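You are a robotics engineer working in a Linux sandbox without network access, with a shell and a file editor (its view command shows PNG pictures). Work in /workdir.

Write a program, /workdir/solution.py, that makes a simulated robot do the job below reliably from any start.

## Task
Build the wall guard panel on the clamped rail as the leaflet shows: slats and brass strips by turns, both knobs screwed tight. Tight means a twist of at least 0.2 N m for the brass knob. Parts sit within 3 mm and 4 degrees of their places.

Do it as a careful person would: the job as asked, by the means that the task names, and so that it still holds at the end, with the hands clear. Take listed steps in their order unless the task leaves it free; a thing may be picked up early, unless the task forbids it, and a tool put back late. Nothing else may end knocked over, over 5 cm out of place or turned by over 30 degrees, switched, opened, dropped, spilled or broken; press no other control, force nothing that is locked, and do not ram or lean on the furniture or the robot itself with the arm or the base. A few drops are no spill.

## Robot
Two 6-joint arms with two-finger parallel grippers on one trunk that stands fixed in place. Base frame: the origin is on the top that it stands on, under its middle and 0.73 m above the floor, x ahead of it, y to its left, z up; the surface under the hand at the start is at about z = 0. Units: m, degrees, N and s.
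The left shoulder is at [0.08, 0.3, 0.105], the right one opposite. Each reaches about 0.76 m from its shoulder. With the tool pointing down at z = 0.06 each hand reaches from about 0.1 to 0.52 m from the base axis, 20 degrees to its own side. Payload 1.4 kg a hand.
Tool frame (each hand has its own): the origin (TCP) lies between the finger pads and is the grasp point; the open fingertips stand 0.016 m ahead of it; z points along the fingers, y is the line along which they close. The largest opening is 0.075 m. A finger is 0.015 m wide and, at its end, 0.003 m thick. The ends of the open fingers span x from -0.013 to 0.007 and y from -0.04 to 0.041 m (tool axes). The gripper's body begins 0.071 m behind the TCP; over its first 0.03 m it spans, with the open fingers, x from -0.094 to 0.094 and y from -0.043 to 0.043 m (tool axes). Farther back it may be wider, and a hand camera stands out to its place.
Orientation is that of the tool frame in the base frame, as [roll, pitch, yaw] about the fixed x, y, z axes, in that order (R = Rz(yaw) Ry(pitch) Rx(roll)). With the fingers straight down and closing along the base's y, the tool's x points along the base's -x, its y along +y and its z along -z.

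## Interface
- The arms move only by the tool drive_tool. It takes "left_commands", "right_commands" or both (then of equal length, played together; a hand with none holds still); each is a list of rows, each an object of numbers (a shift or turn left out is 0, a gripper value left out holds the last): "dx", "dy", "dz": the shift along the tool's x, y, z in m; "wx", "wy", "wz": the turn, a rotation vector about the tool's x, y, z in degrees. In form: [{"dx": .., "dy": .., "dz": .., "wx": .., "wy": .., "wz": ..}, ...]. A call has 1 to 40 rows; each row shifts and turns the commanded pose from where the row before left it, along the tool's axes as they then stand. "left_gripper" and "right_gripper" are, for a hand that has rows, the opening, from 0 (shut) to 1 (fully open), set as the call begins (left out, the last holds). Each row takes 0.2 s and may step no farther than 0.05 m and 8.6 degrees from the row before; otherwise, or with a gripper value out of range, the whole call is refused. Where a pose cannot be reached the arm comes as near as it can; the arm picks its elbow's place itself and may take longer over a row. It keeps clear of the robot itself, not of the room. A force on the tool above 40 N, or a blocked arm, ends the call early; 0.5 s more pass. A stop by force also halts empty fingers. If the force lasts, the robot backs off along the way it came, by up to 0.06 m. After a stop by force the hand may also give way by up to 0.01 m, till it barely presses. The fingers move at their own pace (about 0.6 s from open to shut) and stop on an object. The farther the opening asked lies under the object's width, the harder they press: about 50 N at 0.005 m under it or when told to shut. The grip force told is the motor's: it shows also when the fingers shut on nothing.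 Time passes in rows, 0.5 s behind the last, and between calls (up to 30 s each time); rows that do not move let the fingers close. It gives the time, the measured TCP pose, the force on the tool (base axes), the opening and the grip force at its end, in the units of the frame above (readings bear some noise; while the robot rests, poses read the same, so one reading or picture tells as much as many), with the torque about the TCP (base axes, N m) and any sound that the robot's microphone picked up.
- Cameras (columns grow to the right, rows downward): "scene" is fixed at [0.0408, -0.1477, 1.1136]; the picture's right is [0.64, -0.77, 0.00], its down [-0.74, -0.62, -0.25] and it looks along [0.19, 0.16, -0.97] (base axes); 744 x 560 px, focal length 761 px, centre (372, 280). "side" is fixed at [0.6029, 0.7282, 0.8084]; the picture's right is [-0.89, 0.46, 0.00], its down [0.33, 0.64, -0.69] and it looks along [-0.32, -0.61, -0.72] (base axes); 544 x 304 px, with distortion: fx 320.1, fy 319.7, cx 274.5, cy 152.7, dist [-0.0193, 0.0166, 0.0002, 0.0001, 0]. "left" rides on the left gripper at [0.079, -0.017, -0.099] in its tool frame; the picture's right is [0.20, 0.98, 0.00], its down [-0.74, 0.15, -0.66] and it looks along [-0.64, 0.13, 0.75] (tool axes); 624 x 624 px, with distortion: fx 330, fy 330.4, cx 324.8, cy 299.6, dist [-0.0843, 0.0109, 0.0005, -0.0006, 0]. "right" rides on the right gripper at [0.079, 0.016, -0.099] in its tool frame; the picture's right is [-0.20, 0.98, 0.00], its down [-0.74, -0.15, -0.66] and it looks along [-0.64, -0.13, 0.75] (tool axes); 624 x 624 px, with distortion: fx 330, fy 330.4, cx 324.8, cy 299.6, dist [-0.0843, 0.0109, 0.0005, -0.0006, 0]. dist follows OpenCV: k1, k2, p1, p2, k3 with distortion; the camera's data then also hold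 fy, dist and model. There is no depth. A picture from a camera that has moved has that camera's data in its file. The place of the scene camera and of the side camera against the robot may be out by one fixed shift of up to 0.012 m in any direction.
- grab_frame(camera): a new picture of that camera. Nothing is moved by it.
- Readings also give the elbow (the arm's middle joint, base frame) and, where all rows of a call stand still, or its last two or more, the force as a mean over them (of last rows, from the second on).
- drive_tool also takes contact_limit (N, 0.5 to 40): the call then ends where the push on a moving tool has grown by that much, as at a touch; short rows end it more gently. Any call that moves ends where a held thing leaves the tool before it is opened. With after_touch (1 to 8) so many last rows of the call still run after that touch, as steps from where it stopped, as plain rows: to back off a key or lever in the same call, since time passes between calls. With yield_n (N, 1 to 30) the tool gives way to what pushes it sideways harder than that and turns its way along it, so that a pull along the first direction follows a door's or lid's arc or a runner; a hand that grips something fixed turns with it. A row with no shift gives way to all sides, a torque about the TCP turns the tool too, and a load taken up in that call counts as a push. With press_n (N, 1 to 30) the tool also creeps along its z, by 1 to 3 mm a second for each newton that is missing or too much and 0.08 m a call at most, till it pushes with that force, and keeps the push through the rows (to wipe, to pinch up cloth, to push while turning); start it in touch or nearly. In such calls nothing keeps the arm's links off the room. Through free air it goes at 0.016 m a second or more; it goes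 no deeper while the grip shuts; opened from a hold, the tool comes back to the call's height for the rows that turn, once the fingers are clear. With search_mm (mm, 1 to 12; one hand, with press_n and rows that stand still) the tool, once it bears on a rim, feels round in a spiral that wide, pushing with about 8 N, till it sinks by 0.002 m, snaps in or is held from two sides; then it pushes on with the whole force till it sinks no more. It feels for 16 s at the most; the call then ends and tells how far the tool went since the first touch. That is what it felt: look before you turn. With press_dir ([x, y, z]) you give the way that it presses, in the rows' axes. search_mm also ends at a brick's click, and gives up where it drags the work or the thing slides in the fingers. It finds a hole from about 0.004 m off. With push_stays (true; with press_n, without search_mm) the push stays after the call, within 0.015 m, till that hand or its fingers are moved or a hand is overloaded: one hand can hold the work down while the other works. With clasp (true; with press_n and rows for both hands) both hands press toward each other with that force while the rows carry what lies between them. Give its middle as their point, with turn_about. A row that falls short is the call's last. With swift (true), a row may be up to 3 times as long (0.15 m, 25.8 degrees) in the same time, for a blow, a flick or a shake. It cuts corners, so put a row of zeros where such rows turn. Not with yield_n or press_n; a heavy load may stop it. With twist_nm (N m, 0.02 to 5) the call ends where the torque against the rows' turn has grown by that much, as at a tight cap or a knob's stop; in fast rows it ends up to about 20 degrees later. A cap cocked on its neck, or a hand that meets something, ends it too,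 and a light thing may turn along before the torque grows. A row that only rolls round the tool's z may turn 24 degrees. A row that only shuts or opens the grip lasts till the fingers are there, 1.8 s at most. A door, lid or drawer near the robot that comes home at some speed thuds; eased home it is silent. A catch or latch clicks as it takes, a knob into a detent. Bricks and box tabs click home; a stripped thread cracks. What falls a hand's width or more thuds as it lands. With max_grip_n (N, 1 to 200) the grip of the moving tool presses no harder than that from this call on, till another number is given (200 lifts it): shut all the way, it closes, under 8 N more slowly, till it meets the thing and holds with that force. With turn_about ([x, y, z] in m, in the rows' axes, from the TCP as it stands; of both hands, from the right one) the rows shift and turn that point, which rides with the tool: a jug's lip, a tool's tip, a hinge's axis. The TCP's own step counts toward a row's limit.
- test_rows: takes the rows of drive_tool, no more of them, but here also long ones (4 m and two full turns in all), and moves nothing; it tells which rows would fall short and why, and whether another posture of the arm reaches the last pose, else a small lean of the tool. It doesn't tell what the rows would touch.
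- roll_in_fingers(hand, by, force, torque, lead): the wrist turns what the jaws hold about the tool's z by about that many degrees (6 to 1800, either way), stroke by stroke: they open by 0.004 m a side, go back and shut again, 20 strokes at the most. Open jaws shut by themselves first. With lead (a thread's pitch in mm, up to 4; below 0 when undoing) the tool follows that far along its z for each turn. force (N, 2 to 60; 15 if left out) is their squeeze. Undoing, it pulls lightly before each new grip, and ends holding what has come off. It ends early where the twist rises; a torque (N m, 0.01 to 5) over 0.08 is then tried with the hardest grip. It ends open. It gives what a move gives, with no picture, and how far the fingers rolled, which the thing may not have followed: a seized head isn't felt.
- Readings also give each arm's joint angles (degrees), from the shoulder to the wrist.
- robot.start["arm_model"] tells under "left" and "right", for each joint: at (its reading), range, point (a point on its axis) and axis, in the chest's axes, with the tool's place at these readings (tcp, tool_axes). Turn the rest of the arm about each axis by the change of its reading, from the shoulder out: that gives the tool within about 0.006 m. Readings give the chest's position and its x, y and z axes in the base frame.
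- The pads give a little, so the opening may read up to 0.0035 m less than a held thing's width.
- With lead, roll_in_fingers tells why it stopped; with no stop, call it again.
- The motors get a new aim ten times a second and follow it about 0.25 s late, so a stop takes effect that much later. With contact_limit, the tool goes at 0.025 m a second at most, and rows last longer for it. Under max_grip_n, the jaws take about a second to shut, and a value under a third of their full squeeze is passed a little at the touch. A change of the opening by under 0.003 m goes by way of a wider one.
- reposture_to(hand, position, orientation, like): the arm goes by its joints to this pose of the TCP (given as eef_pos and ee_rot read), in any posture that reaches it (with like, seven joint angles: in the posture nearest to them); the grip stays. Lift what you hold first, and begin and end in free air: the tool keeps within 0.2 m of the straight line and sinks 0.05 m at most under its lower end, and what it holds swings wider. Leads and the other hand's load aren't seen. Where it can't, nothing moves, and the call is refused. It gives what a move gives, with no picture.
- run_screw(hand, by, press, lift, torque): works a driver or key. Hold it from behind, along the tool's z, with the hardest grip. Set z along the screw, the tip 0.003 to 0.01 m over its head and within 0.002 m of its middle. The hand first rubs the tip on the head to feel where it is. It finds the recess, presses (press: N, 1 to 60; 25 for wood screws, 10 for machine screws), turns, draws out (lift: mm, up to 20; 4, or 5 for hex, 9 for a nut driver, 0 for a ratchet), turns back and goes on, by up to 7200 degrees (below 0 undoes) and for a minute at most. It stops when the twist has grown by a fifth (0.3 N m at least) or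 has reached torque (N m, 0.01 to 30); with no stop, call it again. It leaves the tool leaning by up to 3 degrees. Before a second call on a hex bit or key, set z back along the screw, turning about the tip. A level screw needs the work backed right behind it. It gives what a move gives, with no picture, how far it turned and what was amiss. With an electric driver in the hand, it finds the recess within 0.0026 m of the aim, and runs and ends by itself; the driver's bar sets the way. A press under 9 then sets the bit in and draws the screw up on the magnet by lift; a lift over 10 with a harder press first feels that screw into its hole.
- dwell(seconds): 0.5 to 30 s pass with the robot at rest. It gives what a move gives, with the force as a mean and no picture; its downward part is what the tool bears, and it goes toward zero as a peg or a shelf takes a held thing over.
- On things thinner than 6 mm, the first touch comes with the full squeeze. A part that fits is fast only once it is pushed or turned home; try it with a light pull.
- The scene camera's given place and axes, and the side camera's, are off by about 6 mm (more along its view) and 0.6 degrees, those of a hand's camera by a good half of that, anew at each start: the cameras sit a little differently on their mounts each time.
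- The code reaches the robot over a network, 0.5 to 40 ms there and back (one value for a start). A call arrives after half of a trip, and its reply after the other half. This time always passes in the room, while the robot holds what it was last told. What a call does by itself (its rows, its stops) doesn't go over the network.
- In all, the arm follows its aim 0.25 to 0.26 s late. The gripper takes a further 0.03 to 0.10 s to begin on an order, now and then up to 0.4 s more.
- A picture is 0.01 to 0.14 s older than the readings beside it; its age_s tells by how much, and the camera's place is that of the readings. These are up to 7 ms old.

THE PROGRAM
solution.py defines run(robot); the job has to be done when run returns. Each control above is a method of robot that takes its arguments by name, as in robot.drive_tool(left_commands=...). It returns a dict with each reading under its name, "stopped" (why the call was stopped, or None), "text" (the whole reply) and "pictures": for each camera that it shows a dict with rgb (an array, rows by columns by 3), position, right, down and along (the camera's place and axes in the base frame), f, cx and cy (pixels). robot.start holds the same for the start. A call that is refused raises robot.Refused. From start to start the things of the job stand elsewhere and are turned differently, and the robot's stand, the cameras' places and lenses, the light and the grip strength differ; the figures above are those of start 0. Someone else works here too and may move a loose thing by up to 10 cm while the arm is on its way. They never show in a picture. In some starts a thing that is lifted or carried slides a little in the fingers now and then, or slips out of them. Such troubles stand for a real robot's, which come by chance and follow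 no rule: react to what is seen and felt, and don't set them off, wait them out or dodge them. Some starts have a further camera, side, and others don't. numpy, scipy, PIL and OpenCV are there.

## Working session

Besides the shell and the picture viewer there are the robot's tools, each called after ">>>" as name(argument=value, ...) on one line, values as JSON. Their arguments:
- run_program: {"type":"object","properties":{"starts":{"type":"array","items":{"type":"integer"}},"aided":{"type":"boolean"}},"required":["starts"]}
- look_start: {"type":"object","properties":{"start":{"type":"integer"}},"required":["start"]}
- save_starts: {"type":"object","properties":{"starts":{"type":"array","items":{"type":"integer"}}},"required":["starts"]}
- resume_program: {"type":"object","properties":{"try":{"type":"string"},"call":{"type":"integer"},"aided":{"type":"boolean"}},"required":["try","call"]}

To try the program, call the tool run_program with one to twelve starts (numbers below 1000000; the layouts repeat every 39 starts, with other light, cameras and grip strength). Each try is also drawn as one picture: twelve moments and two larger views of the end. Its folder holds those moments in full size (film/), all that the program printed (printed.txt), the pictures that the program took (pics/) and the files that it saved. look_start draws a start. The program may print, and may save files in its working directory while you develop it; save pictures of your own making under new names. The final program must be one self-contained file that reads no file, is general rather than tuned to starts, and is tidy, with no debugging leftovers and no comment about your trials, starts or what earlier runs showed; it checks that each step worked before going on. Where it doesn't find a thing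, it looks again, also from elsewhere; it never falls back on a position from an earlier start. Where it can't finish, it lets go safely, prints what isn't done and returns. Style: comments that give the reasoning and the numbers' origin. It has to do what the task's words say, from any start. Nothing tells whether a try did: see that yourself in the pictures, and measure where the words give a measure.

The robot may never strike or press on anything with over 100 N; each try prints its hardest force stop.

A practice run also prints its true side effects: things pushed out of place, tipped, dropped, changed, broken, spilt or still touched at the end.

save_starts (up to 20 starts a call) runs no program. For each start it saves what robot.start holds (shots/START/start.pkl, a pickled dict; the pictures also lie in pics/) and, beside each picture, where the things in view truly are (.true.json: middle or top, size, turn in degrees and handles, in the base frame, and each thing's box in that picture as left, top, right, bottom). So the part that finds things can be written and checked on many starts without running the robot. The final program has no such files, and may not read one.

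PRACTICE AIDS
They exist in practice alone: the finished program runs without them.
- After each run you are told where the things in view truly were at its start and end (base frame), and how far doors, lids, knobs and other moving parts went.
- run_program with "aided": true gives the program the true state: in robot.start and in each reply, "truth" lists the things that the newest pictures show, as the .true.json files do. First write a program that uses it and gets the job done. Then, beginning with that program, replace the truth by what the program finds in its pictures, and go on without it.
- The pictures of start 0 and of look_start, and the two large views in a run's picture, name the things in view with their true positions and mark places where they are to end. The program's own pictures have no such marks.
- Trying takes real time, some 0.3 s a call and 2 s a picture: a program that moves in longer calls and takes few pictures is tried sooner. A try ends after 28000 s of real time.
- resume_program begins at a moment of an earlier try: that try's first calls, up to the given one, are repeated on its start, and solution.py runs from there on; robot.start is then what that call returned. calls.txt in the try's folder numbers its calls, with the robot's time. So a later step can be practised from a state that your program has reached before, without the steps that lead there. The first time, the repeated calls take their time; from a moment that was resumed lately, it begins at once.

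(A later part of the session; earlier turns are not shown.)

>>> run_program(starts=[19,38])

```text
start 19: the program ran to its end; ended at 413 s after 318 calls; force stops 0; side effects: none; picture: runs/008_start19/film.png
truly, at the start (base frame, m): grooved stile middle [0.422, -0.147, 0.076], turned 91.0 degrees; grooved stile middle [0.405, -0.041, 0.076], turned -60.0 degrees; teak slat middle [0.297, 0.36, 0.009], turned 8.0 degrees; brass strip middle [0.256, -0.157, 0.006], turned 89.0 degrees; teak slat middle [0.305, 0.252, 0.015], turned 0.0 degrees; brass strip middle [0.305, -0.308, 0.012], turned 0.0 degrees; teak slat middle [0.305, 0.215, 0.015], turned 0.0 degrees; brass strip middle [0.305, -0.345, 0.012], turned 0.0 degrees; teak slat middle [0.305, 0.178, 0.015], turned 0.0 degrees; brass strip middle [0.305, -0.382, 0.012], turned 0.0 degrees; teak slat middle [0.311, 0.109, 0.009], turned -1.0 degrees; brass strip middle [0.367, -0.44, 0.006], turned -4.0 degrees; top rail middle [0.084, -0.049, 0.009], turned -89.0 degrees; brass knob middle [0.186, 0.02, 0.014], turned 127.0 degrees; brass knob middle [0.186, -0.068, 0.014], turned -16.0 degrees; plate nut middle [0.325, 0.415, 0.01], turned 90.0 degrees
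truly, at the end (base frame, m): grooved stile middle [0.325, -0.19, 0.1], turned 90.0 degrees; grooved stile middle [0.325, 0.06, 0.1], turned -91.0 degrees; teak slat middle [0.297, 0.36, 0.009], turned 8.0 degrees; brass strip middle [0.326, -0.064, 0.078], turned 90.0 degrees; teak slat middle [0.305, 0.252, 0.015], turned 0.0 degrees; brass strip middle [0.305, -0.308, 0.012], turned 0.0 degrees; teak slat middle [0.325, -0.066, 0.033], turned -90.0 degrees; brass strip middle [0.305, -0.345, 0.012], turned 0.0 degrees; teak slat middle [0.325, -0.066, 0.063], turned -90.0 degrees; brass strip middle [0.325, -0.065, 0.048], turned 90.0 degrees; teak slat middle [0.311, 0.109, 0.009], turned -1.0 degrees; brass strip middle [0.367, -0.44, 0.006], turned -4.0 degrees; top rail middle [0.084, -0.049, 0.009], turned -89.0 degrees; brass knob middle [0.186, 0.02, 0.014], turned 127.0 degrees; brass knob middle [0.186, -0.068, 0.014], turned -16.0 degrees; leaflet middle [0.555, -0.026, 0.133], turned -88.0 degrees
-1.1  0.1  1.  -0.5  1.8] l1.0 r1.8 s2.9
 229  326s lined [-2.5  1.5  3.2 -1.2  1.4  2.8] 8.0mm
 232  326s load  l w9.1 g58 F[ 2.5 -2.8  1.4] 0.89 [ 0.7 -0.1  0.2 -1.1  0.1 -1.1] l0.7 r1.7 s2.9
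 237  331s lined [ 2.3 -1.4 -1.4  0.9 -1.3  1.3] 5.0mm
 240  331s load  l w9.1 g58 F[ 0.1  0.4 -0.5] 0.85 [ 0.2 -0.   0.1 -0.3  0.3  0.1] l0.8 r1.1 s3.0
 245  337s lined [ 0.1  0.2 -0.8  0.3  0.2 -1.8] 2.6mm
 248  337s load  l w9.1 g58 F[0.6 0.  0.3] 0.89 [ 0.2 -0.1  0.2  1.4  0.5 -0.1] l0.9 r1.2 s2.7
 253  342s lined [ 0.1 -2.  -1.   0.7 -1.9  0.3] 3.9mm
 254  344s entry [ 0.3  0.4 -0.2  0.1  1.6  0.9] l w9.1 g58 F[ 1.1 -0.9 -0.2]
 255  345s entry [-0.   0.3 -0.3  0.5  1.   1.3] l w9.1 g58 F[-0.6 -0.1 -1.8]
 256  346s entry [-0.1  0.3 -0.4 -1.9  0.   3.4] l w9.1 g58 F[-2.6  1.8 -2.3]
 259  346s load  l w9.1 g58 F[-2.6  1.8 -2.3] 0.87 [ 0.1  0.2  0.1 -0.1  0.6  0.9] l0.8 r0.8 s2.3
 259  346s in    [-0.5  0.9  4.1 -1.5  0.9  4. ] 0
 260  350s down  [ 0.5  0.3  0.2 -0.4  0.4  3.8] l w9.1 g59 F[ 0.3 -0.2  1.8]
 264  354s seat  l w17.9 g0 F[-0.5  1.5 -0.9] 0.83 [-0.1 -0.  -0.1 -0.   0.   0.5] l0.2 r0.8
SNAP 264
 269  371s take  brass strip [-70. -92.   6.] r5.3(t18/18 u44 w10 fall0) 0.92 [ 0.  -0.   0.2 -0.2  0.2  0.2] r0.6
 272  375s grip  r w8.7 g58 F[-0.8 -1.2 -0.1]
 273  376s lift  r w8.7 g58 F[-0.5  0.7 -1.2]
 278  380s load  r w8.7 g58 F[-1.2 -0.3 -1.5] 0.93 [-0.4  0.3  0.2 -0.8  0.8  1. ] r0.4 l0.5 s2.7
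 283  386s lined [-1.1  0.8  1.3 -2.6  0.8  1.2] 5.4mm
 286  386s load  r w8.7 g58 F[2.2 1.2 0.8] 0.95 [ 0.1  0.3 -0.1  1.1 -0.8 -0.3] r1.1 l0.5 s2.5
 291  391s lined [ 0.4  0.7 -0.4 -1.3  0.7 -0.2] 3.0mm
 294  391s load  r w8.7 g58 F[ 0.2  0.5 -0.3] 0.95 [-0.   0.2  0.  -0.5  0.   0. ] r0.7 l0.5 s2.5
 299  396s lined [ 0.6  0.7 -1.2  1.8  0.7 -0.3] 3.1mm
 302  396s load  r w8.7 g58 F[-0.7  0.9 -1.1] 0.95 [-0.  -0.2  0.1 -0.6  0.8  0. ] r0.4 l0.5 s2.5
 307  401s lined [ 0.8  1.5 -1.3 -0.1  1.4 -0.1] 3.0mm
 308  403s entry [ 0.1 -0.1 -0.2  0.  -0.3  0.3] r w8.7 g58 F[0.8 0.3 0.1]
 309  404s entry [ 0.1 -0.2 -0.1 -0.1  0.2  0.8] r w8.7 g58 F[0.7 1.  0.6]
 310  405s entry [ 0.4 -0.3 -0.1  0.2  0.6  2. ] r w8.7 g58 F[-1.1 -1.5 -1.2]
 313  405s load  r w8.7 g58 F[-1.1 -1.5 -1.2] 0.94 [ 0.  -0.1 -0.2  0.4  1.   0.6] r0.5 l0.4 s2.5
 313  405s in    [-0.5  2.9  1.6  0.5  2.9  3.5] 0
 314  409s down  [ 0.8 -0.9 -0.2  0.1  2.2  8.1] r w8.7 g59 F[ 0.8 -1.5  4.7]
 318  412s seat  r w17.9 g0 F[-1.2 -0.9 -2. ] 0.94 [-0.5 -0.3 -0.2  0.6  0.6  1.2] r0.7 l0.7
SNAP 318
66.20128638

start 38: the program ran to its end; ended at 141 s after 90 calls; force stops 0; side effects: none; picture: runs/008_start38/film.png
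truly, at the start (base frame, m): grooved stile middle [0.468, 0.018, 0.076], turned 106.0 degrees; grooved stile middle [0.354, -0.162, 0.076], turned 90.0 degrees; teak slat middle [0.381, 0.406, 0.009], turned -178.0 degrees; brass strip middle [0.405, -0.221, 0.012], turned 0.0 degrees; teak slat middle [0.402, 0.339, 0.013], turned 15.0 degrees; brass strip middle [0.405, -0.258, 0.012], turned 0.0 degrees; teak slat middle [0.405, 0.265, 0.015], turned 0.0 degrees; brass strip middle [0.405, -0.295, 0.012], turned 0.0 degrees; teak slat middle [0.428, 0.228, 0.015], turned 0.0 degrees; brass strip middle [0.405, -0.332, 0.012], turned 0.0 degrees; teak slat middle [0.425, 0.153, 0.009], turned 174.0 degrees; brass strip middle [0.466, -0.402, 0.006], turned 13.0 degrees; top rail middle [0.237, 0.034, 0.009], turned -85.0 degrees; brass knob middle [0.465, 0.089, 0.01], turned 175.0 degrees; brass knob middle [0.304, 0.009, 0.016], turned 9.0 degrees; plate nut middle [0.425, 0.465, 0.01], turned 90.0 degrees
truly, at the end (base frame, m): grooved stile middle [0.468, 0.018, 0.076], turned 106.0 degrees; grooved stile middle [0.425, -0.14, 0.1], turned 90.0 degrees; teak slat middle [0.381, 0.406, 0.009], turned -178.0 degrees; brass strip middle [0.405, -0.221, 0.012], turned 0.0 degrees; teak slat middle [0.402, 0.339, 0.013], turned 15.0 degrees; brass strip middle [0.405, -0.258, 0.012], turned 0.0 degrees; teak slat middle [0.405, 0.265, 0.015], turned 0.0 degrees; brass strip middle [0.405, -0.295, 0.012], turned 0.0 degrees; teak slat middle [0.428, 0.228, 0.015], turned 0.0 degrees; brass strip middle [0.405, -0.332, 0.012], turned 0.0 degrees; teak slat middle [0.425, 0.153, 0.009], turned 174.0 degrees; brass strip middle [0.466, -0.402, 0.006], turned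 13.0 degrees; top rail middle [0.237, 0.034, 0.009], turned -85.0 degrees; brass knob middle [0.465, 0.089, 0.01], turned 175.0 degrees; brass knob middle [0.304, 0.009, 0.016], turned 9.0 degrees; leaflet middle [0.676, -0.03, 0.133], turned -88.0 degrees
  50   69s found 15 31.17
SNAP 50
  55  109s take  stile [ -72. -147.   76.] r0.9(t60/60 u2 w36 fall0) 0.95 [ 0.2  0.1 -0.2 -0.3  0.2 -0.2] r1.0
  62  116s grip  r w35.6 g56 F[ 0.4  0.  -0.1]
  63  118s lift  r w35.6 g57 F[ 0.3  0.4 -2.3]
  68  122s load  r w35.3 g57 F[-1.2  0.4 -0.2] 0.91 [-0.6  0.1 -0.4 -1.4 -0.8 -2.1] r0.4 l1.9 s1.8
  73  127s lined [1.6 0.  1.3] 3.4mm
  76  127s load  r w35.3 g58 F[-0.7  0.3 -1.6] 0.90 [ 0.   0.  -0.2  0.1 -0.7  0.1] r0.2 l1.8 s1.7
  81  132s lined [0.6 0.2 0.1] 1.9mm
  82  134s entry [ 0.1 -0.2  0.  -1.3 -0.6  0.2] r w35.3 g57 F[-0.5  0.1 -0.4]
  85  134s load  r w35.3 g57 F[-0.5  0.1 -0.4] 0.90 [-0.  -0.  -0.   0.2  0.  -0.7] r0.4 l1.7 s1.3
  85  134s in    [-0.6 -0.  -1.6] 0
  86  139s down  [ 0.2 -0.6 -0.  -1.  -0.1  3.1] r w35.3 g57 F[-1.6 -0.6  3.1]
  90  141s seat  r w43.6 g0 F[0.4 1.2 1.1] 0.97 [-0.1  0.   0.2 -0.2 -0.5  1.4] r1.6 l1.3
SNAP 90
SETBACK no plan
34.061676406
```

```bash
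cd /workdir && ls -la . src dev tmp runs | head -150 && wc -l src/*.py dev/*.py && cat build.py
```

```text
.:
total 128
drwxr-xr-x  9 agent agent  4096 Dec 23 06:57 .
drwxr-xr-x 22 root  root   4096 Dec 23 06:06 ..
-rw-r--r--  1 agent agent   508 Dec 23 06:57 build.py
drwxr-xr-x  3 agent agent  4096 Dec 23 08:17 dev
drwxr-xr-x  2 agent agent  4096 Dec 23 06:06 pics
drwxr-xr-x 21 agent agent  4096 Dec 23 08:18 runs
drwxr-xr-x 42 agent agent  4096 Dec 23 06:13 shots
-rw-r--r--  1 agent agent 83012 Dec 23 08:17 solution.py
drwxr-xr-x  2 agent agent  4096 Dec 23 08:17 src
drwxr-xr-x  3 agent agent  4096 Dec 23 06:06 start0
drwxr-xr-x  2 agent agent  4096 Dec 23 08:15 tmp

dev:
total 176
drwxr-xr-x 3 agent agent  4096 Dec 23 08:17 .
drwxr-xr-x 9 agent agent  4096 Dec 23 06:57 ..
drwxr-xr-x 2 agent agent  4096 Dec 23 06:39 __pycache__
-rw-r--r-- 1 agent agent  1205 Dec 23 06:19 e1.py
-rw-r--r-- 1 agent agent  2583 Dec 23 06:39 e2.py
-rw-r--r-- 1 agent agent  2511 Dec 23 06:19 exp.py
-rw-r--r-- 1 agent agent   893 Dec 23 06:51 fx.json
-rw-r--r-- 1 agent agent  8030 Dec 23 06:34 geo.py
-rw-r--r-- 1 agent agent  3717 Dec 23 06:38 kin.py
-rw-r--r-- 1 agent agent  5390 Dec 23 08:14 lab.py
-rw-r--r-- 1 agent agent  1363 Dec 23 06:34 m1.py
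-rw-r--r-- 1 agent agent  5036 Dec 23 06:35 m2.py
-rw-r--r-- 1 agent agent  1407 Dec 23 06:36 m3.py
-rw-r--r-- 1 agent agent  2007 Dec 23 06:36 m4.py
-rw-r--r-- 1 agent agent  1812 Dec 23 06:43 m5.py
-rw-r--r-- 1 agent agent  2338 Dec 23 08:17 note.py
-rw-r--r-- 1 agent agent  1031 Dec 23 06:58 rec.py
-rw-r--r-- 1 agent agent  2682 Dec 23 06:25 sfm.py
-rw-r--r-- 1 agent agent 78791 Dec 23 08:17 sol.py
-rw-r--r-- 1 agent agent  1044 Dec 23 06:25 vis0.py
-rw-r--r-- 1 agent agent  1929 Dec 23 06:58 x1.py
-rw-r--r-- 1 agent agent   770 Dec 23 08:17 x2.py

runs:
total 84
drwxr-xr-x 21 agent agent 4096 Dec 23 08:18 .
drwxr-xr-x  9 agent agent 4096 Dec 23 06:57 ..
drwxr-xr-x  4 agent agent 4096 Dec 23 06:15 003_start0
drwxr-xr-x  4 agent agent 4096 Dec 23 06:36 004_start25
drwxr-xr-x  4 agent agent 4096 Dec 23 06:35 004_start36
drwxr-xr-x  4 agent agent 4096 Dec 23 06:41 005_start36
drwxr-xr-x  3 agent agent 4096 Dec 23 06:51 006_start4
drwxr-xr-x  4 agent agent 4096 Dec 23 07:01 007_start17
drwxr-xr-x  4 agent agent 4096 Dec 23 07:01 007_start19
drwxr-xr-x  4 agent agent 4096 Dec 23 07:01 007_start20
drwxr-xr-x  4 agent agent 4096 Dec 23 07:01 007_start21
drwxr-xr-x  4 agent agent 4096 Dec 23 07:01 007_start24
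drwxr-xr-x  4 agent agent 4096 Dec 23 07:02 007_start25
drwxr-xr-x  4 agent agent 4096 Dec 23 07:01 007_start3
drwxr-xr-x  4 agent agent 4096 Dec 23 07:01 007_start33
drwxr-xr-x  4 agent agent 4096 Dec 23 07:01 007_start36
drwxr-xr-x  4 agent agent 4096 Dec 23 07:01 007_start38
drwxr-xr-x  4 agent agent 4096 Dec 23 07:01 007_start4
drwxr-xr-x  4 agent agent 4096 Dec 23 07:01 007_start7
drwxr-xr-x  4 agent agent 4096 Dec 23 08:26 008_start19
drwxr-xr-x  4 agent agent 4096 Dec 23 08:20 008_start38

src:
total 104
drwxr-xr-x 2 agent agent  4096 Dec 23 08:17 .
drwxr-xr-x 9 agent agent  4096 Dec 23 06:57 ..
-rw-r--r-- 1 agent agent  3445 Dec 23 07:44 10_base.py
-rw-r--r-- 1 agent agent  8747 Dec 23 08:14 20_shapes.py
-rw-r--r-- 1 agent agent 16363 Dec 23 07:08 30_vision.py
-rw-r--r-- 1 agent agent  9523 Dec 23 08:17 35_search.py
-rw-r--r-- 1 agent agent 12734 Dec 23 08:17 40_arm.py
-rw-r--r-- 1 agent agent  5544 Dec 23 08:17 50_space.py
-rw-r--r-- 1 agent agent  9418 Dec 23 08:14 55_plan.py
-rw-r--r-- 1 agent agent  7343 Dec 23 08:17 60_bench.py
-rw-r--r-- 1 agent agent  5674 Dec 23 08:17 70_job.py

tmp:
total 22300
drwxr-xr-x 2 agent agent    4096 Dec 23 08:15 .
drwxr-xr-x 9 agent agent    4096 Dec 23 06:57 ..
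-rw-r--r-- 1 agent agent 1109630 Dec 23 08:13 a.png
-rw-r--r-- 1 agent agent 3387233 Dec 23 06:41 b.png
-rw-r--r-- 1 agent agent 4012986 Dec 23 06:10 c.png
-rw-r--r-- 1 agent agent    1211 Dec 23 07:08 c1.py
-rw-r--r-- 1 agent agent     816 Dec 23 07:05 c2.py
-rw-r--r-- 1 agent agent    2010 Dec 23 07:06 c3.py
-rw-r--r-- 1 agent agent    2356 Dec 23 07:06 c4.py
-rw-r--r-- 1 agent agent    4662 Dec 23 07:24 cal17.pkl
-rw-r--r-- 1 agent agent    4662 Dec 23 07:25 cal19.pkl
-rw-r--r-- 1 agent agent    4662 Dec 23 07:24 cal20.pkl
-rw-r--r-- 1 agent agent    4662 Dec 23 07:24 cal21.pkl
-rw-r--r-- 1 agent agent    4662 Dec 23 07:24 cal24.pkl
-rw-r--r-- 1 agent agent    4662 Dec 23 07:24 cal25.pkl
-rw-r--r-- 1 agent agent    4662 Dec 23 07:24 cal3.pkl
-rw-r--r-- 1 agent agent    4662 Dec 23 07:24 cal33.pkl
-rw-r--r-- 1 agent agent    4662 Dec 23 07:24 cal36.pkl
-rw-r--r-- 1 agent agent    4662 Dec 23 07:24 cal38.pkl
-rw-r--r-- 1 agent agent    4662 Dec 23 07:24 cal4.pkl
-rw-r--r-- 1 agent agent    4662 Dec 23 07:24 cal7.pkl
-rw-r--r-- 1 agent agent    1316 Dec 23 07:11 d1.py
-rw-r--r-- 1 agent agent    1205 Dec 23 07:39 d2.py
-rw-r--r-- 1 agent agent     473 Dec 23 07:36 d3.py
-rw-r--r-- 1 agent agent    1925 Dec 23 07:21 d4.py
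-rw-r--r-- 1 agent agent     748 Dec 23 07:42 d5.py
-rw-r--r-- 1 agent agent     826 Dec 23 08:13 d6.py
-rw-r--r-- 1 agent agent    1200 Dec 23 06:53 fr.py
-rw-r--r-- 1 agent agent    1488 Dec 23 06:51 fx.py
-rw-r--r-- 1 agent agent     458 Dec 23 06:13 list.py
-rw-r--r-- 1 agent agent     633 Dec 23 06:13 list2.py
-rw-r--r-- 1 agent agent    6971 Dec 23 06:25 mask.png
-rw-r--r-- 1 agent agent 3468125 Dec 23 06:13 o0.png
-rw-r--r-- 1 agent agent    1680 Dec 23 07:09 o1
-rw-r--r-- 1 agent agent 3428252 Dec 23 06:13 o1.png
-rw-r--r-- 1 agent agent     852 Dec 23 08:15 o1.txt
-rw-r--r-- 1 agent agent 3519255 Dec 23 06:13 o2.png
-rw-r--r-- 1 agent agent     986 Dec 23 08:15 o2.txt
-rw-r--r-- 1 agent agent 3449255 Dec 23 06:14 o3.png
-rw-r--r-- 1 agent agent    1035 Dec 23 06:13 ortho.py
-rw-r--r-- 1 agent agent    1538 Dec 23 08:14 p1.py
-rw-r--r-- 1 agent agent    1062 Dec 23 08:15 p2.py
-rw-r--r-- 1 agent agent    2619 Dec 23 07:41 parts17.pkl
-rw-r--r-- 1 agent agent    2619 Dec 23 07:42 parts19.pkl
-rw-r--r-- 1 agent agent    2619 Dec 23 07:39 parts20.pkl
-rw-r--r-- 1 agent agent    2455 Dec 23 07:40 parts21.pkl
-rw-r--r-- 1 agent agent    2619 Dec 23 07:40 parts24.pkl
-rw-r--r-- 1 agent agent    2619 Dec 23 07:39 parts25.pkl
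-rw-r--r-- 1 agent agent    2619 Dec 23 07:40 parts3.pkl
-rw-r--r-- 1 agent agent    2619 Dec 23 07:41 parts33.pkl
-rw-r--r-- 1 agent agent    2619 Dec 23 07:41 parts36.pkl
-rw-r--r-- 1 agent agent    2619 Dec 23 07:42 parts38.pkl
-rw-r--r-- 1 agent agent    2619 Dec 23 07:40 parts4.pkl
-rw-r--r-- 1 agent agent    2619 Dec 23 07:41 parts7.pkl
-rw-r--r-- 1 agent agent   16381 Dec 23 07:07 pose17.pkl
-rw-r--r-- 1 agent agent   16381 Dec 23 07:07 pose19.pkl
-rw-r--r-- 1 agent agent   16381 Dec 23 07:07 pose20.pkl
-rw-r--r-- 1 agent agent   16381 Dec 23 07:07 pose21.pkl
-rw-r--r-- 1 agent agent   16381 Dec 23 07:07 pose24.pkl
-rw-r--r-- 1 agent agent   16381 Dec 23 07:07 pose25.pkl
-rw-r--r-- 1 agent agent   16381 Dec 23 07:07 pose3.pkl
-rw-r--r-- 1 agent agent   16381 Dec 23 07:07 pose33.pkl
-rw-r--r-- 1 agent agent   16381 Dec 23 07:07 pose36.pkl
-rw-r--r-- 1 agent agent   16381 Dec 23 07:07 pose38.pkl
-rw-r--r-- 1 agent agent   16381 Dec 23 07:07 pose4.pkl
-rw-r--r-- 1 agent agent   16381 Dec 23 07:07 pose7.pkl
-rw-r--r-- 1 agent agent    3235 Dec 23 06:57 sv.py
-rw-r--r-- 1 agent agent     676 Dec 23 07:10 t1.py
    96 src/10_base.py
   173 src/20_shapes.py
   286 src/30_vision.py
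   182 src/35_search.py
   241 src/40_arm.py
   103 src/50_space.py
   163 src/55_plan.py
   142 src/60_bench.py
   115 src/70_job.py
    22 dev/e1.py
    39 dev/e2.py
    49 dev/exp.py
   138 dev/geo.py
    74 dev/kin.py
    85 dev/lab.py
    23 dev/m1.py
    79 dev/m2.py
    24 dev/m3.py
    29 dev/m4.py
    25 dev/m5.py
    28 dev/note.py
    20 dev/rec.py
    51 dev/sfm.py
  1501 dev/sol.py
    22 dev/vis0.py
    30 dev/x1.py
    15 dev/x2.py
  3755 total
"""python build.py [devmodule]: joins src/*.py into solution.py; with a dev module the dev run() is appended."""
import glob,sys
s=''.join(open(f).read() for f in sorted(glob.glob('/workdir/src/*.py')))
open('/workdir/dev/sol.py','w').write(s)
if len(sys.argv)>1:
    if sys.argv[1]=='-': sys.exit()
    s="import os; os.environ['OMP_NUM_THREADS']=os.environ['OPENBLAS_NUM_THREADS']='1'\n"+s+'\n\n'+''.join(open(f'/workdir/dev/{m}.py').read() for m in sys.argv[1:])
open('/workdir/solution.py','w').write(s)
```

```bash
cd /workdir && cat src/10_base.py src/20_shapes.py
```

```text
"""Builds the wall guard panel on the clamped rail, in the leaflet's order: two stiles, slats and
brass strips by turns, the top rail, two knobs.

The fits are about a millimetre, while the arms' readings are off by millimetres and degrees. So
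the program first calibrates arms and cameras on the clamped rail, finds the loose parts, and then
measures each part once more before it is taken, in the hand before it goes in, and in its place.
All measuring is one operation: shapes of known size are aligned with the edges in the pictures.

Units are m, rad, N and s. A pose is a 4 x 4 matrix; a small change of pose is a rotation vector
about the pose's own origin followed by a shift, both in the base's axes.
"""
import cv2
import numpy as np
from scipy import linalg, ndimage, sparse
from scipy.spatial import ConvexHull
from scipy.spatial.distance import cdist
from scipy.spatial.transform import Rotation

MM = 0.001
DEG = np.pi / 180
RANDOM = np.random.default_rng(0)


class Setback(Exception):
    """A step did not work out; the text says how."""


# ---------------------------------------------------------------------------------------- poses

def pose(axes, origin):
    """Pose(s) from rotation matrices and positions."""
    axes, origin = np.asarray(axes, float), np.asarray(origin, float)
    result = np.zeros(np.broadcast_shapes(axes.shape[:-2], origin.shape[:-1]) + (4, 4))
    result[..., :3, :3], result[..., :3, 3], result[..., 3, 3] = axes, origin, 1
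    return result


def shift(x=0.0, y=0.0, z=0.0):
    return pose(np.eye(3), np.stack(np.broadcast_arrays(x, y, z), -1))


def spin(axis, angle):
    """Turn(s) about 'x', 'y' or 'z'."""
    i, j = {'x': (1, 2), 'y': (2, 0), 'z': (0, 1)}[axis]
    result = np.tile(np.eye(4), np.shape(angle) + (1, 1))
    result[..., i, i] = result[..., j, j] = np.cos(angle)
    result[..., j, i] = np.sin(angle)
    result[..., i, j] = -np.sin(angle)
    return result


def inv(T):
    axes = np.swapaxes(T[..., :3, :3], -1, -2)
    return pose(axes, -(axes @ T[..., :3, 3:])[..., 0])


def apply(T, points):
    """Points (n, 3) carried by pose(s) T."""
    return points @ np.swapaxes(T[..., :3, :3], -1, -2) + T[..., None, :3, 3]


def nudge(T, change):
    change = np.asarray(change, float)
    return pose(Rotation.from_rotvec(change[..., :3]).as_matrix() @ T[..., :3, :3],
                T[..., :3, 3] + change[..., 3:])


def offset(T, start):
    """The change that leads from start to T."""
    turned = T[..., :3, :3] @ np.swapaxes(start[..., :3, :3], -1, -2)
    return np.concatenate([Rotation.from_matrix(turned).as_rotvec(), T[..., :3, 3] - start[..., :3, 3]], -1)


def between(start, end, step=5 * MM, angle=2 * DEG):
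    """Poses on the straight way, the start left out."""
    change = offset(end, start)
    count = int(np.ceil(max(norm(change[3:]) / step, norm(change[:3]) / angle, 1)))
    return nudge(start, np.outer(np.arange(1, count + 1) / count, change))


def norm(vectors):
    return np.linalg.norm(vectors, axis=-1)


def unit(vectors):
    return vectors / norm(vectors)[..., None]


def grid(*axes):
    """All combinations of the values, one to a row."""
    return np.stack(np.meshgrid(*axes, indexing='ij'), -1).reshape(-1, len(axes))


def spread(turn, move):
    """Covariance of a change of pose from its standard deviations (one for all axes, or three)."""
    return np.diag(np.r_[np.broadcast_to(turn, 3), np.broadcast_to(move, 3)] ** 2)


# --------------------------------------------------------------------------------------- shapes
# Sizes are those of the kit and its jig, measured from calibrated close-ups, and are given in mm.

PLAIN, TEAK, BRASS, TAN, HOLE, PAPER = range(6)
WARMTH = np.array([0, 2, 2, 1, 2, 0])       # how far each is from the table's grey towards orange


class Hull:
    """A convex piece of a shape."""

    def __init__(self, corners, material):
        hull = ConvexHull(np.asarray(corners) * MM)
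        self.corners, self.material = hull.points[hull.vertices], material
        self.planes = hull.equations[np.unique(hull.equations.round(6) + 0.0, axis=0, return_index=True)[1]]
        on = np.abs(self.corners @ self.planes[:, :3].T + self.planes[:, 3]) < 1e-6
        i, j = np.nonzero(np.triu(on.astype(int) @ on.T >= 2, 1))
        self.edges = np.stack([self.corners[i], self.corners[j]], 1)

    def hit(self, origin, rays):
        """Where the rays enter (inf for a miss) and the normal there."""
        slope = rays @ self.planes[:, :3].T
        slope = np.where(np.abs(slope) < 1e-12, 1e-12, slope)
        reach = -(self.planes[:, :3] @ origin + self.planes[:, 3]) / slope
        entries = np.where(slope < 0, reach, -np.inf)
        entry, leave = entries.max(1), np.where(slope > 0, reach, np.inf).min(1)
        return np.where((entry < leave) & (entry > 0), entry, np.inf), self.planes[entries.argmax(1), :3]

    def outline(self, origin):
        return self.edges


def block(x, y, z, material):
    return Hull(grid(x, y, z), material)


class Round:
    """An upright cylinder as a piece of a shape."""

    def __init__(self, x, y, radius, z, material):
        self.centre, self.radius, self.z = np.array([x, y]) * MM, radius * MM, np.array(z) * MM
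        self.material = material
        self.corners = grid([x - radius, x + radius], [y - radius, y + radius], z) * MM
        # The rims as 16 chords, drawn 1.3 % wider so that on average they lie on the circle.
        ring = self.around(np.linspace(0, 2 * np.pi, 17), 1.013)
        self.rims = np.concatenate([np.stack([ring[:-1, k], ring[1:, k]], 1) for k in (0, 1)])

    def around(self, angles, scale=1.0):
        """Lines along the side, at these angles."""
        xy = self.centre + scale * self.radius * np.c_[np.cos(angles), np.sin(angles)]
        return np.stack([np.c_[xy, np.full(len(xy), z)] for z in self.z], 1)

    def hit(self, origin, rays):
        start = origin[:2] - self.centre
        a, b = (rays[:, :2] ** 2).sum(1) + 1e-12, rays[:, :2] @ start
        root = np.sqrt(np.maximum(b * b - a * (start @ start - self.radius ** 2), 0))
        rise = np.where(np.abs(rays[:, 2]) < 1e-9, 1e-9, rays[:, 2])
        caps = (self.z - origin[2]) / rise[:, None]
        side, cap = (-b - root) / a, caps.min(1)
        entry = np.maximum(side, cap)
        normal = np.where((cap > side)[:, None], np.outer(-np.sign(rise), [0, 0, 1]),
                          np.c_[(start + side[:, None] * rays[:, :2]) / self.radius, 0 * rise])
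        return np.where((entry < np.minimum((root - b) / a, caps.max(1))) & (entry > 0), entry, np.inf), normal

    def outline(self, origin):
        start = origin[:2] - self.centre
        if norm(start) < 1.05 * self.radius:
            return self.rims
        angles = np.arctan2(start[1], start[0]) + np.array([-1, 1]) * np.arccos(self.radius / norm(start))
        return np.concatenate([self.rims, self.around(angles)])


def box_distance(points, box):
    """Distance from a box that is given by its three ranges; negative inside."""
    beyond = np.maximum(box[..., 0] - points, points - box[..., 1])
    return norm(np.maximum(beyond, 0)) + np.minimum(beyond.max(-1), 0)


class Kind:
    """A shape: the pieces that cameras see, and the boxes that the arms keep clear of."""

    def __init__(self, name, pieces, boxes=None):
        self.name, self.pieces, self.material = name, pieces, pieces[0].material
        corners = np.concatenate([piece.corners for piece in pieces])
        self.corners = grid(*zip(corners.min(0), corners.max(0)))
        self.boxes = np.array(boxes) * MM if boxes else np.stack([corners.min(0), corners.max(0)], 1)[None]
        self.box_corners = np.array([grid(*box) for box in self.boxes])
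        self.half = self.boxes[0, :, 1]


class Body:
    """A thing in the room. A part counts as built in once it has been seen in its place."""

    def __init__(self, kind, T):
        self.kind, self.T, self.built = kind, T, False

    def distance(self, points):
        local = apply(inv(self.T), points)
        return np.min([box_distance(local, box) for box in self.kind.boxes], 0)

    def doubt(self, sway, move):
        """Covariance of its pose when, about its own axes, its ends may sway and its middle move by so much."""
        levers = np.maximum(np.roll(self.kind.half, 1), np.roll(self.kind.half, 2))
        if self.kind.half[0] > 0.1:     # a bar lies on one of its faces, so it is not free to roll
            levers[0] = levers[1]
        axes = linalg.block_diag(self.T[:3, :3], self.T[:3, :3])
        return axes @ spread(sway / levers, move) @ axes.T


def stile_pieces():
    """The groove, 8 deep and 11 wide, faces +x and is flared to 18 at both ends; the bore is 3 off centre."""
    cheeks = [Hull([[x, side * y, end * z] for x in (10, 17.8) for end in (1, -1)
                    for y, z in ((13.8, 75.8), (9, 75.8), (5.5, 70))], TEAK) for side in (1, -1)]
    bore = [Round(-3, 0, 4.7, (end * 75.8, end * 75.85), HOLE) for end in (1, -1)]
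    return [block((-17.8, 10), (-13.8, 13.8), (-75.8, 75.8), TEAK)] + cheeks + bore


def jig_kind():
    """The clamped rail (along y, its middle on the table at the origin) and all that is fixed around it.
    What stands on the table seems to begin 1 mm above it, where its shadow ends."""
    pieces = [block((-20.6, 20.6), (-149.6, 149.6), (1, 22.2), TEAK), block((-133.4, -97.7), (-130, 130), (1, 5.6), TAN)]
    boxes = [((-21, 21), (-150, 150), (0, 22)), ((-133, -97), (-130, 130), (0, 6))]
    for side in (1, -1):
        def across(near, far):
            return sorted((side * near, side * far))

        pieces += [Round(0, side * 128, 3.5, (22, 203), BRASS), block((-17, 17), across(144, 146.5), (22, 33), BRASS)]
        boxes += [((-4, 4), across(124, 132), (0, 204)),                # rod
                  ((-18, 18), across(104, 147), (0, 34)),               # socket
                  ((-45, 45), across(58, 82), (0, 3)),                  # clamps
                  ((-24, 24), across(58, 82), (0, 18)),
                  ((-119, -111), across(101, 109), (0, 24))]            # peg of the holder
        for other in (1, -1):
            rack = (other * 75 - 28.4, other * 75 - 11.8), across(192.5, 368.5)
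            pieces += [block((other * 15, other * 16.5), across(104.3, 144), (22, 33.3), BRASS),
                       block((other * 23.4, other * 44), across(58, 82), (2.2, 2.5), PLAIN),
                       block(*rack, (1.6, 4.9), TAN)]
            boxes.append(rack + ((0, 13),))
    return Kind('clamped rail', pieces, boxes)


def bar(name, length, width, height, material, *holes):
    """Rounded corners make a bar look 0.3 mm slimmer on each side than it is."""
    half = np.array([length, width, height]) / 2
    return Kind(name, [block(*np.outer(half - 0.3, [-1, 1]), material), *holes], [np.outer(half, [-1, 1])])


def furniture(name, *boxes):
    return Kind(name, [block(*box, PLAIN) for box in boxes], boxes)


JIG = jig_kind()
# From the rail's middle: the top, the walls to the right and behind, and the things of the job to the left.
ROOM = furniture('bench', ((-900, 900), (-900, 1500), (-99, 0)), ((-900, 900), (-900, -474), (0, 1500)),
                 ((340, 900), (-900, 1500), (0, 1500)), ((-110, 30), (468, 540), (0, 24)),
                 ((-250, 340), (535, 1500), (0, 60)), ((140, 340), (640, 1500), (0, 300)))
LEAFLET = furniture('leaflet', ((0, 60), (-330, 330), (0, 360)))
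STILE = Kind('stile', stile_pieces())
SLAT = bar('slat', 228, 10, 18, TEAK)
STRIP = bar('brass strip', 228, 10, 12, BRASS)
RAIL = bar('top rail', 300, 32, 18, TEAK, *[Round(x, 0, 4.7, (end * 8.7, end * 8.75), HOLE)
                                            for x in (128, -128) for end in (1, -1)])
KNOB = Kind('knob', [Round(0, 0, 13, (-10, 4), BRASS), Round(0, 0, 8, (4, 10), BRASS)])
KIT = {STILE: 2, SLAT: 5, STRIP: 5, RAIL: 1, KNOB: 2}


def ball_chain(kind):
    """Balls (x, y, z, radius) that cover a part."""
    half = np.sort(kind.half)
    end = np.where(kind.half == half[2], half[2] - half[0] / 2, 0) * (half[2] > 0.05)
    count = int(2 * norm(end) / half[1]) + 1
    return np.c_[np.linspace(-end, end, count), np.full(count, 1.05 * norm(half[:2]))]
```

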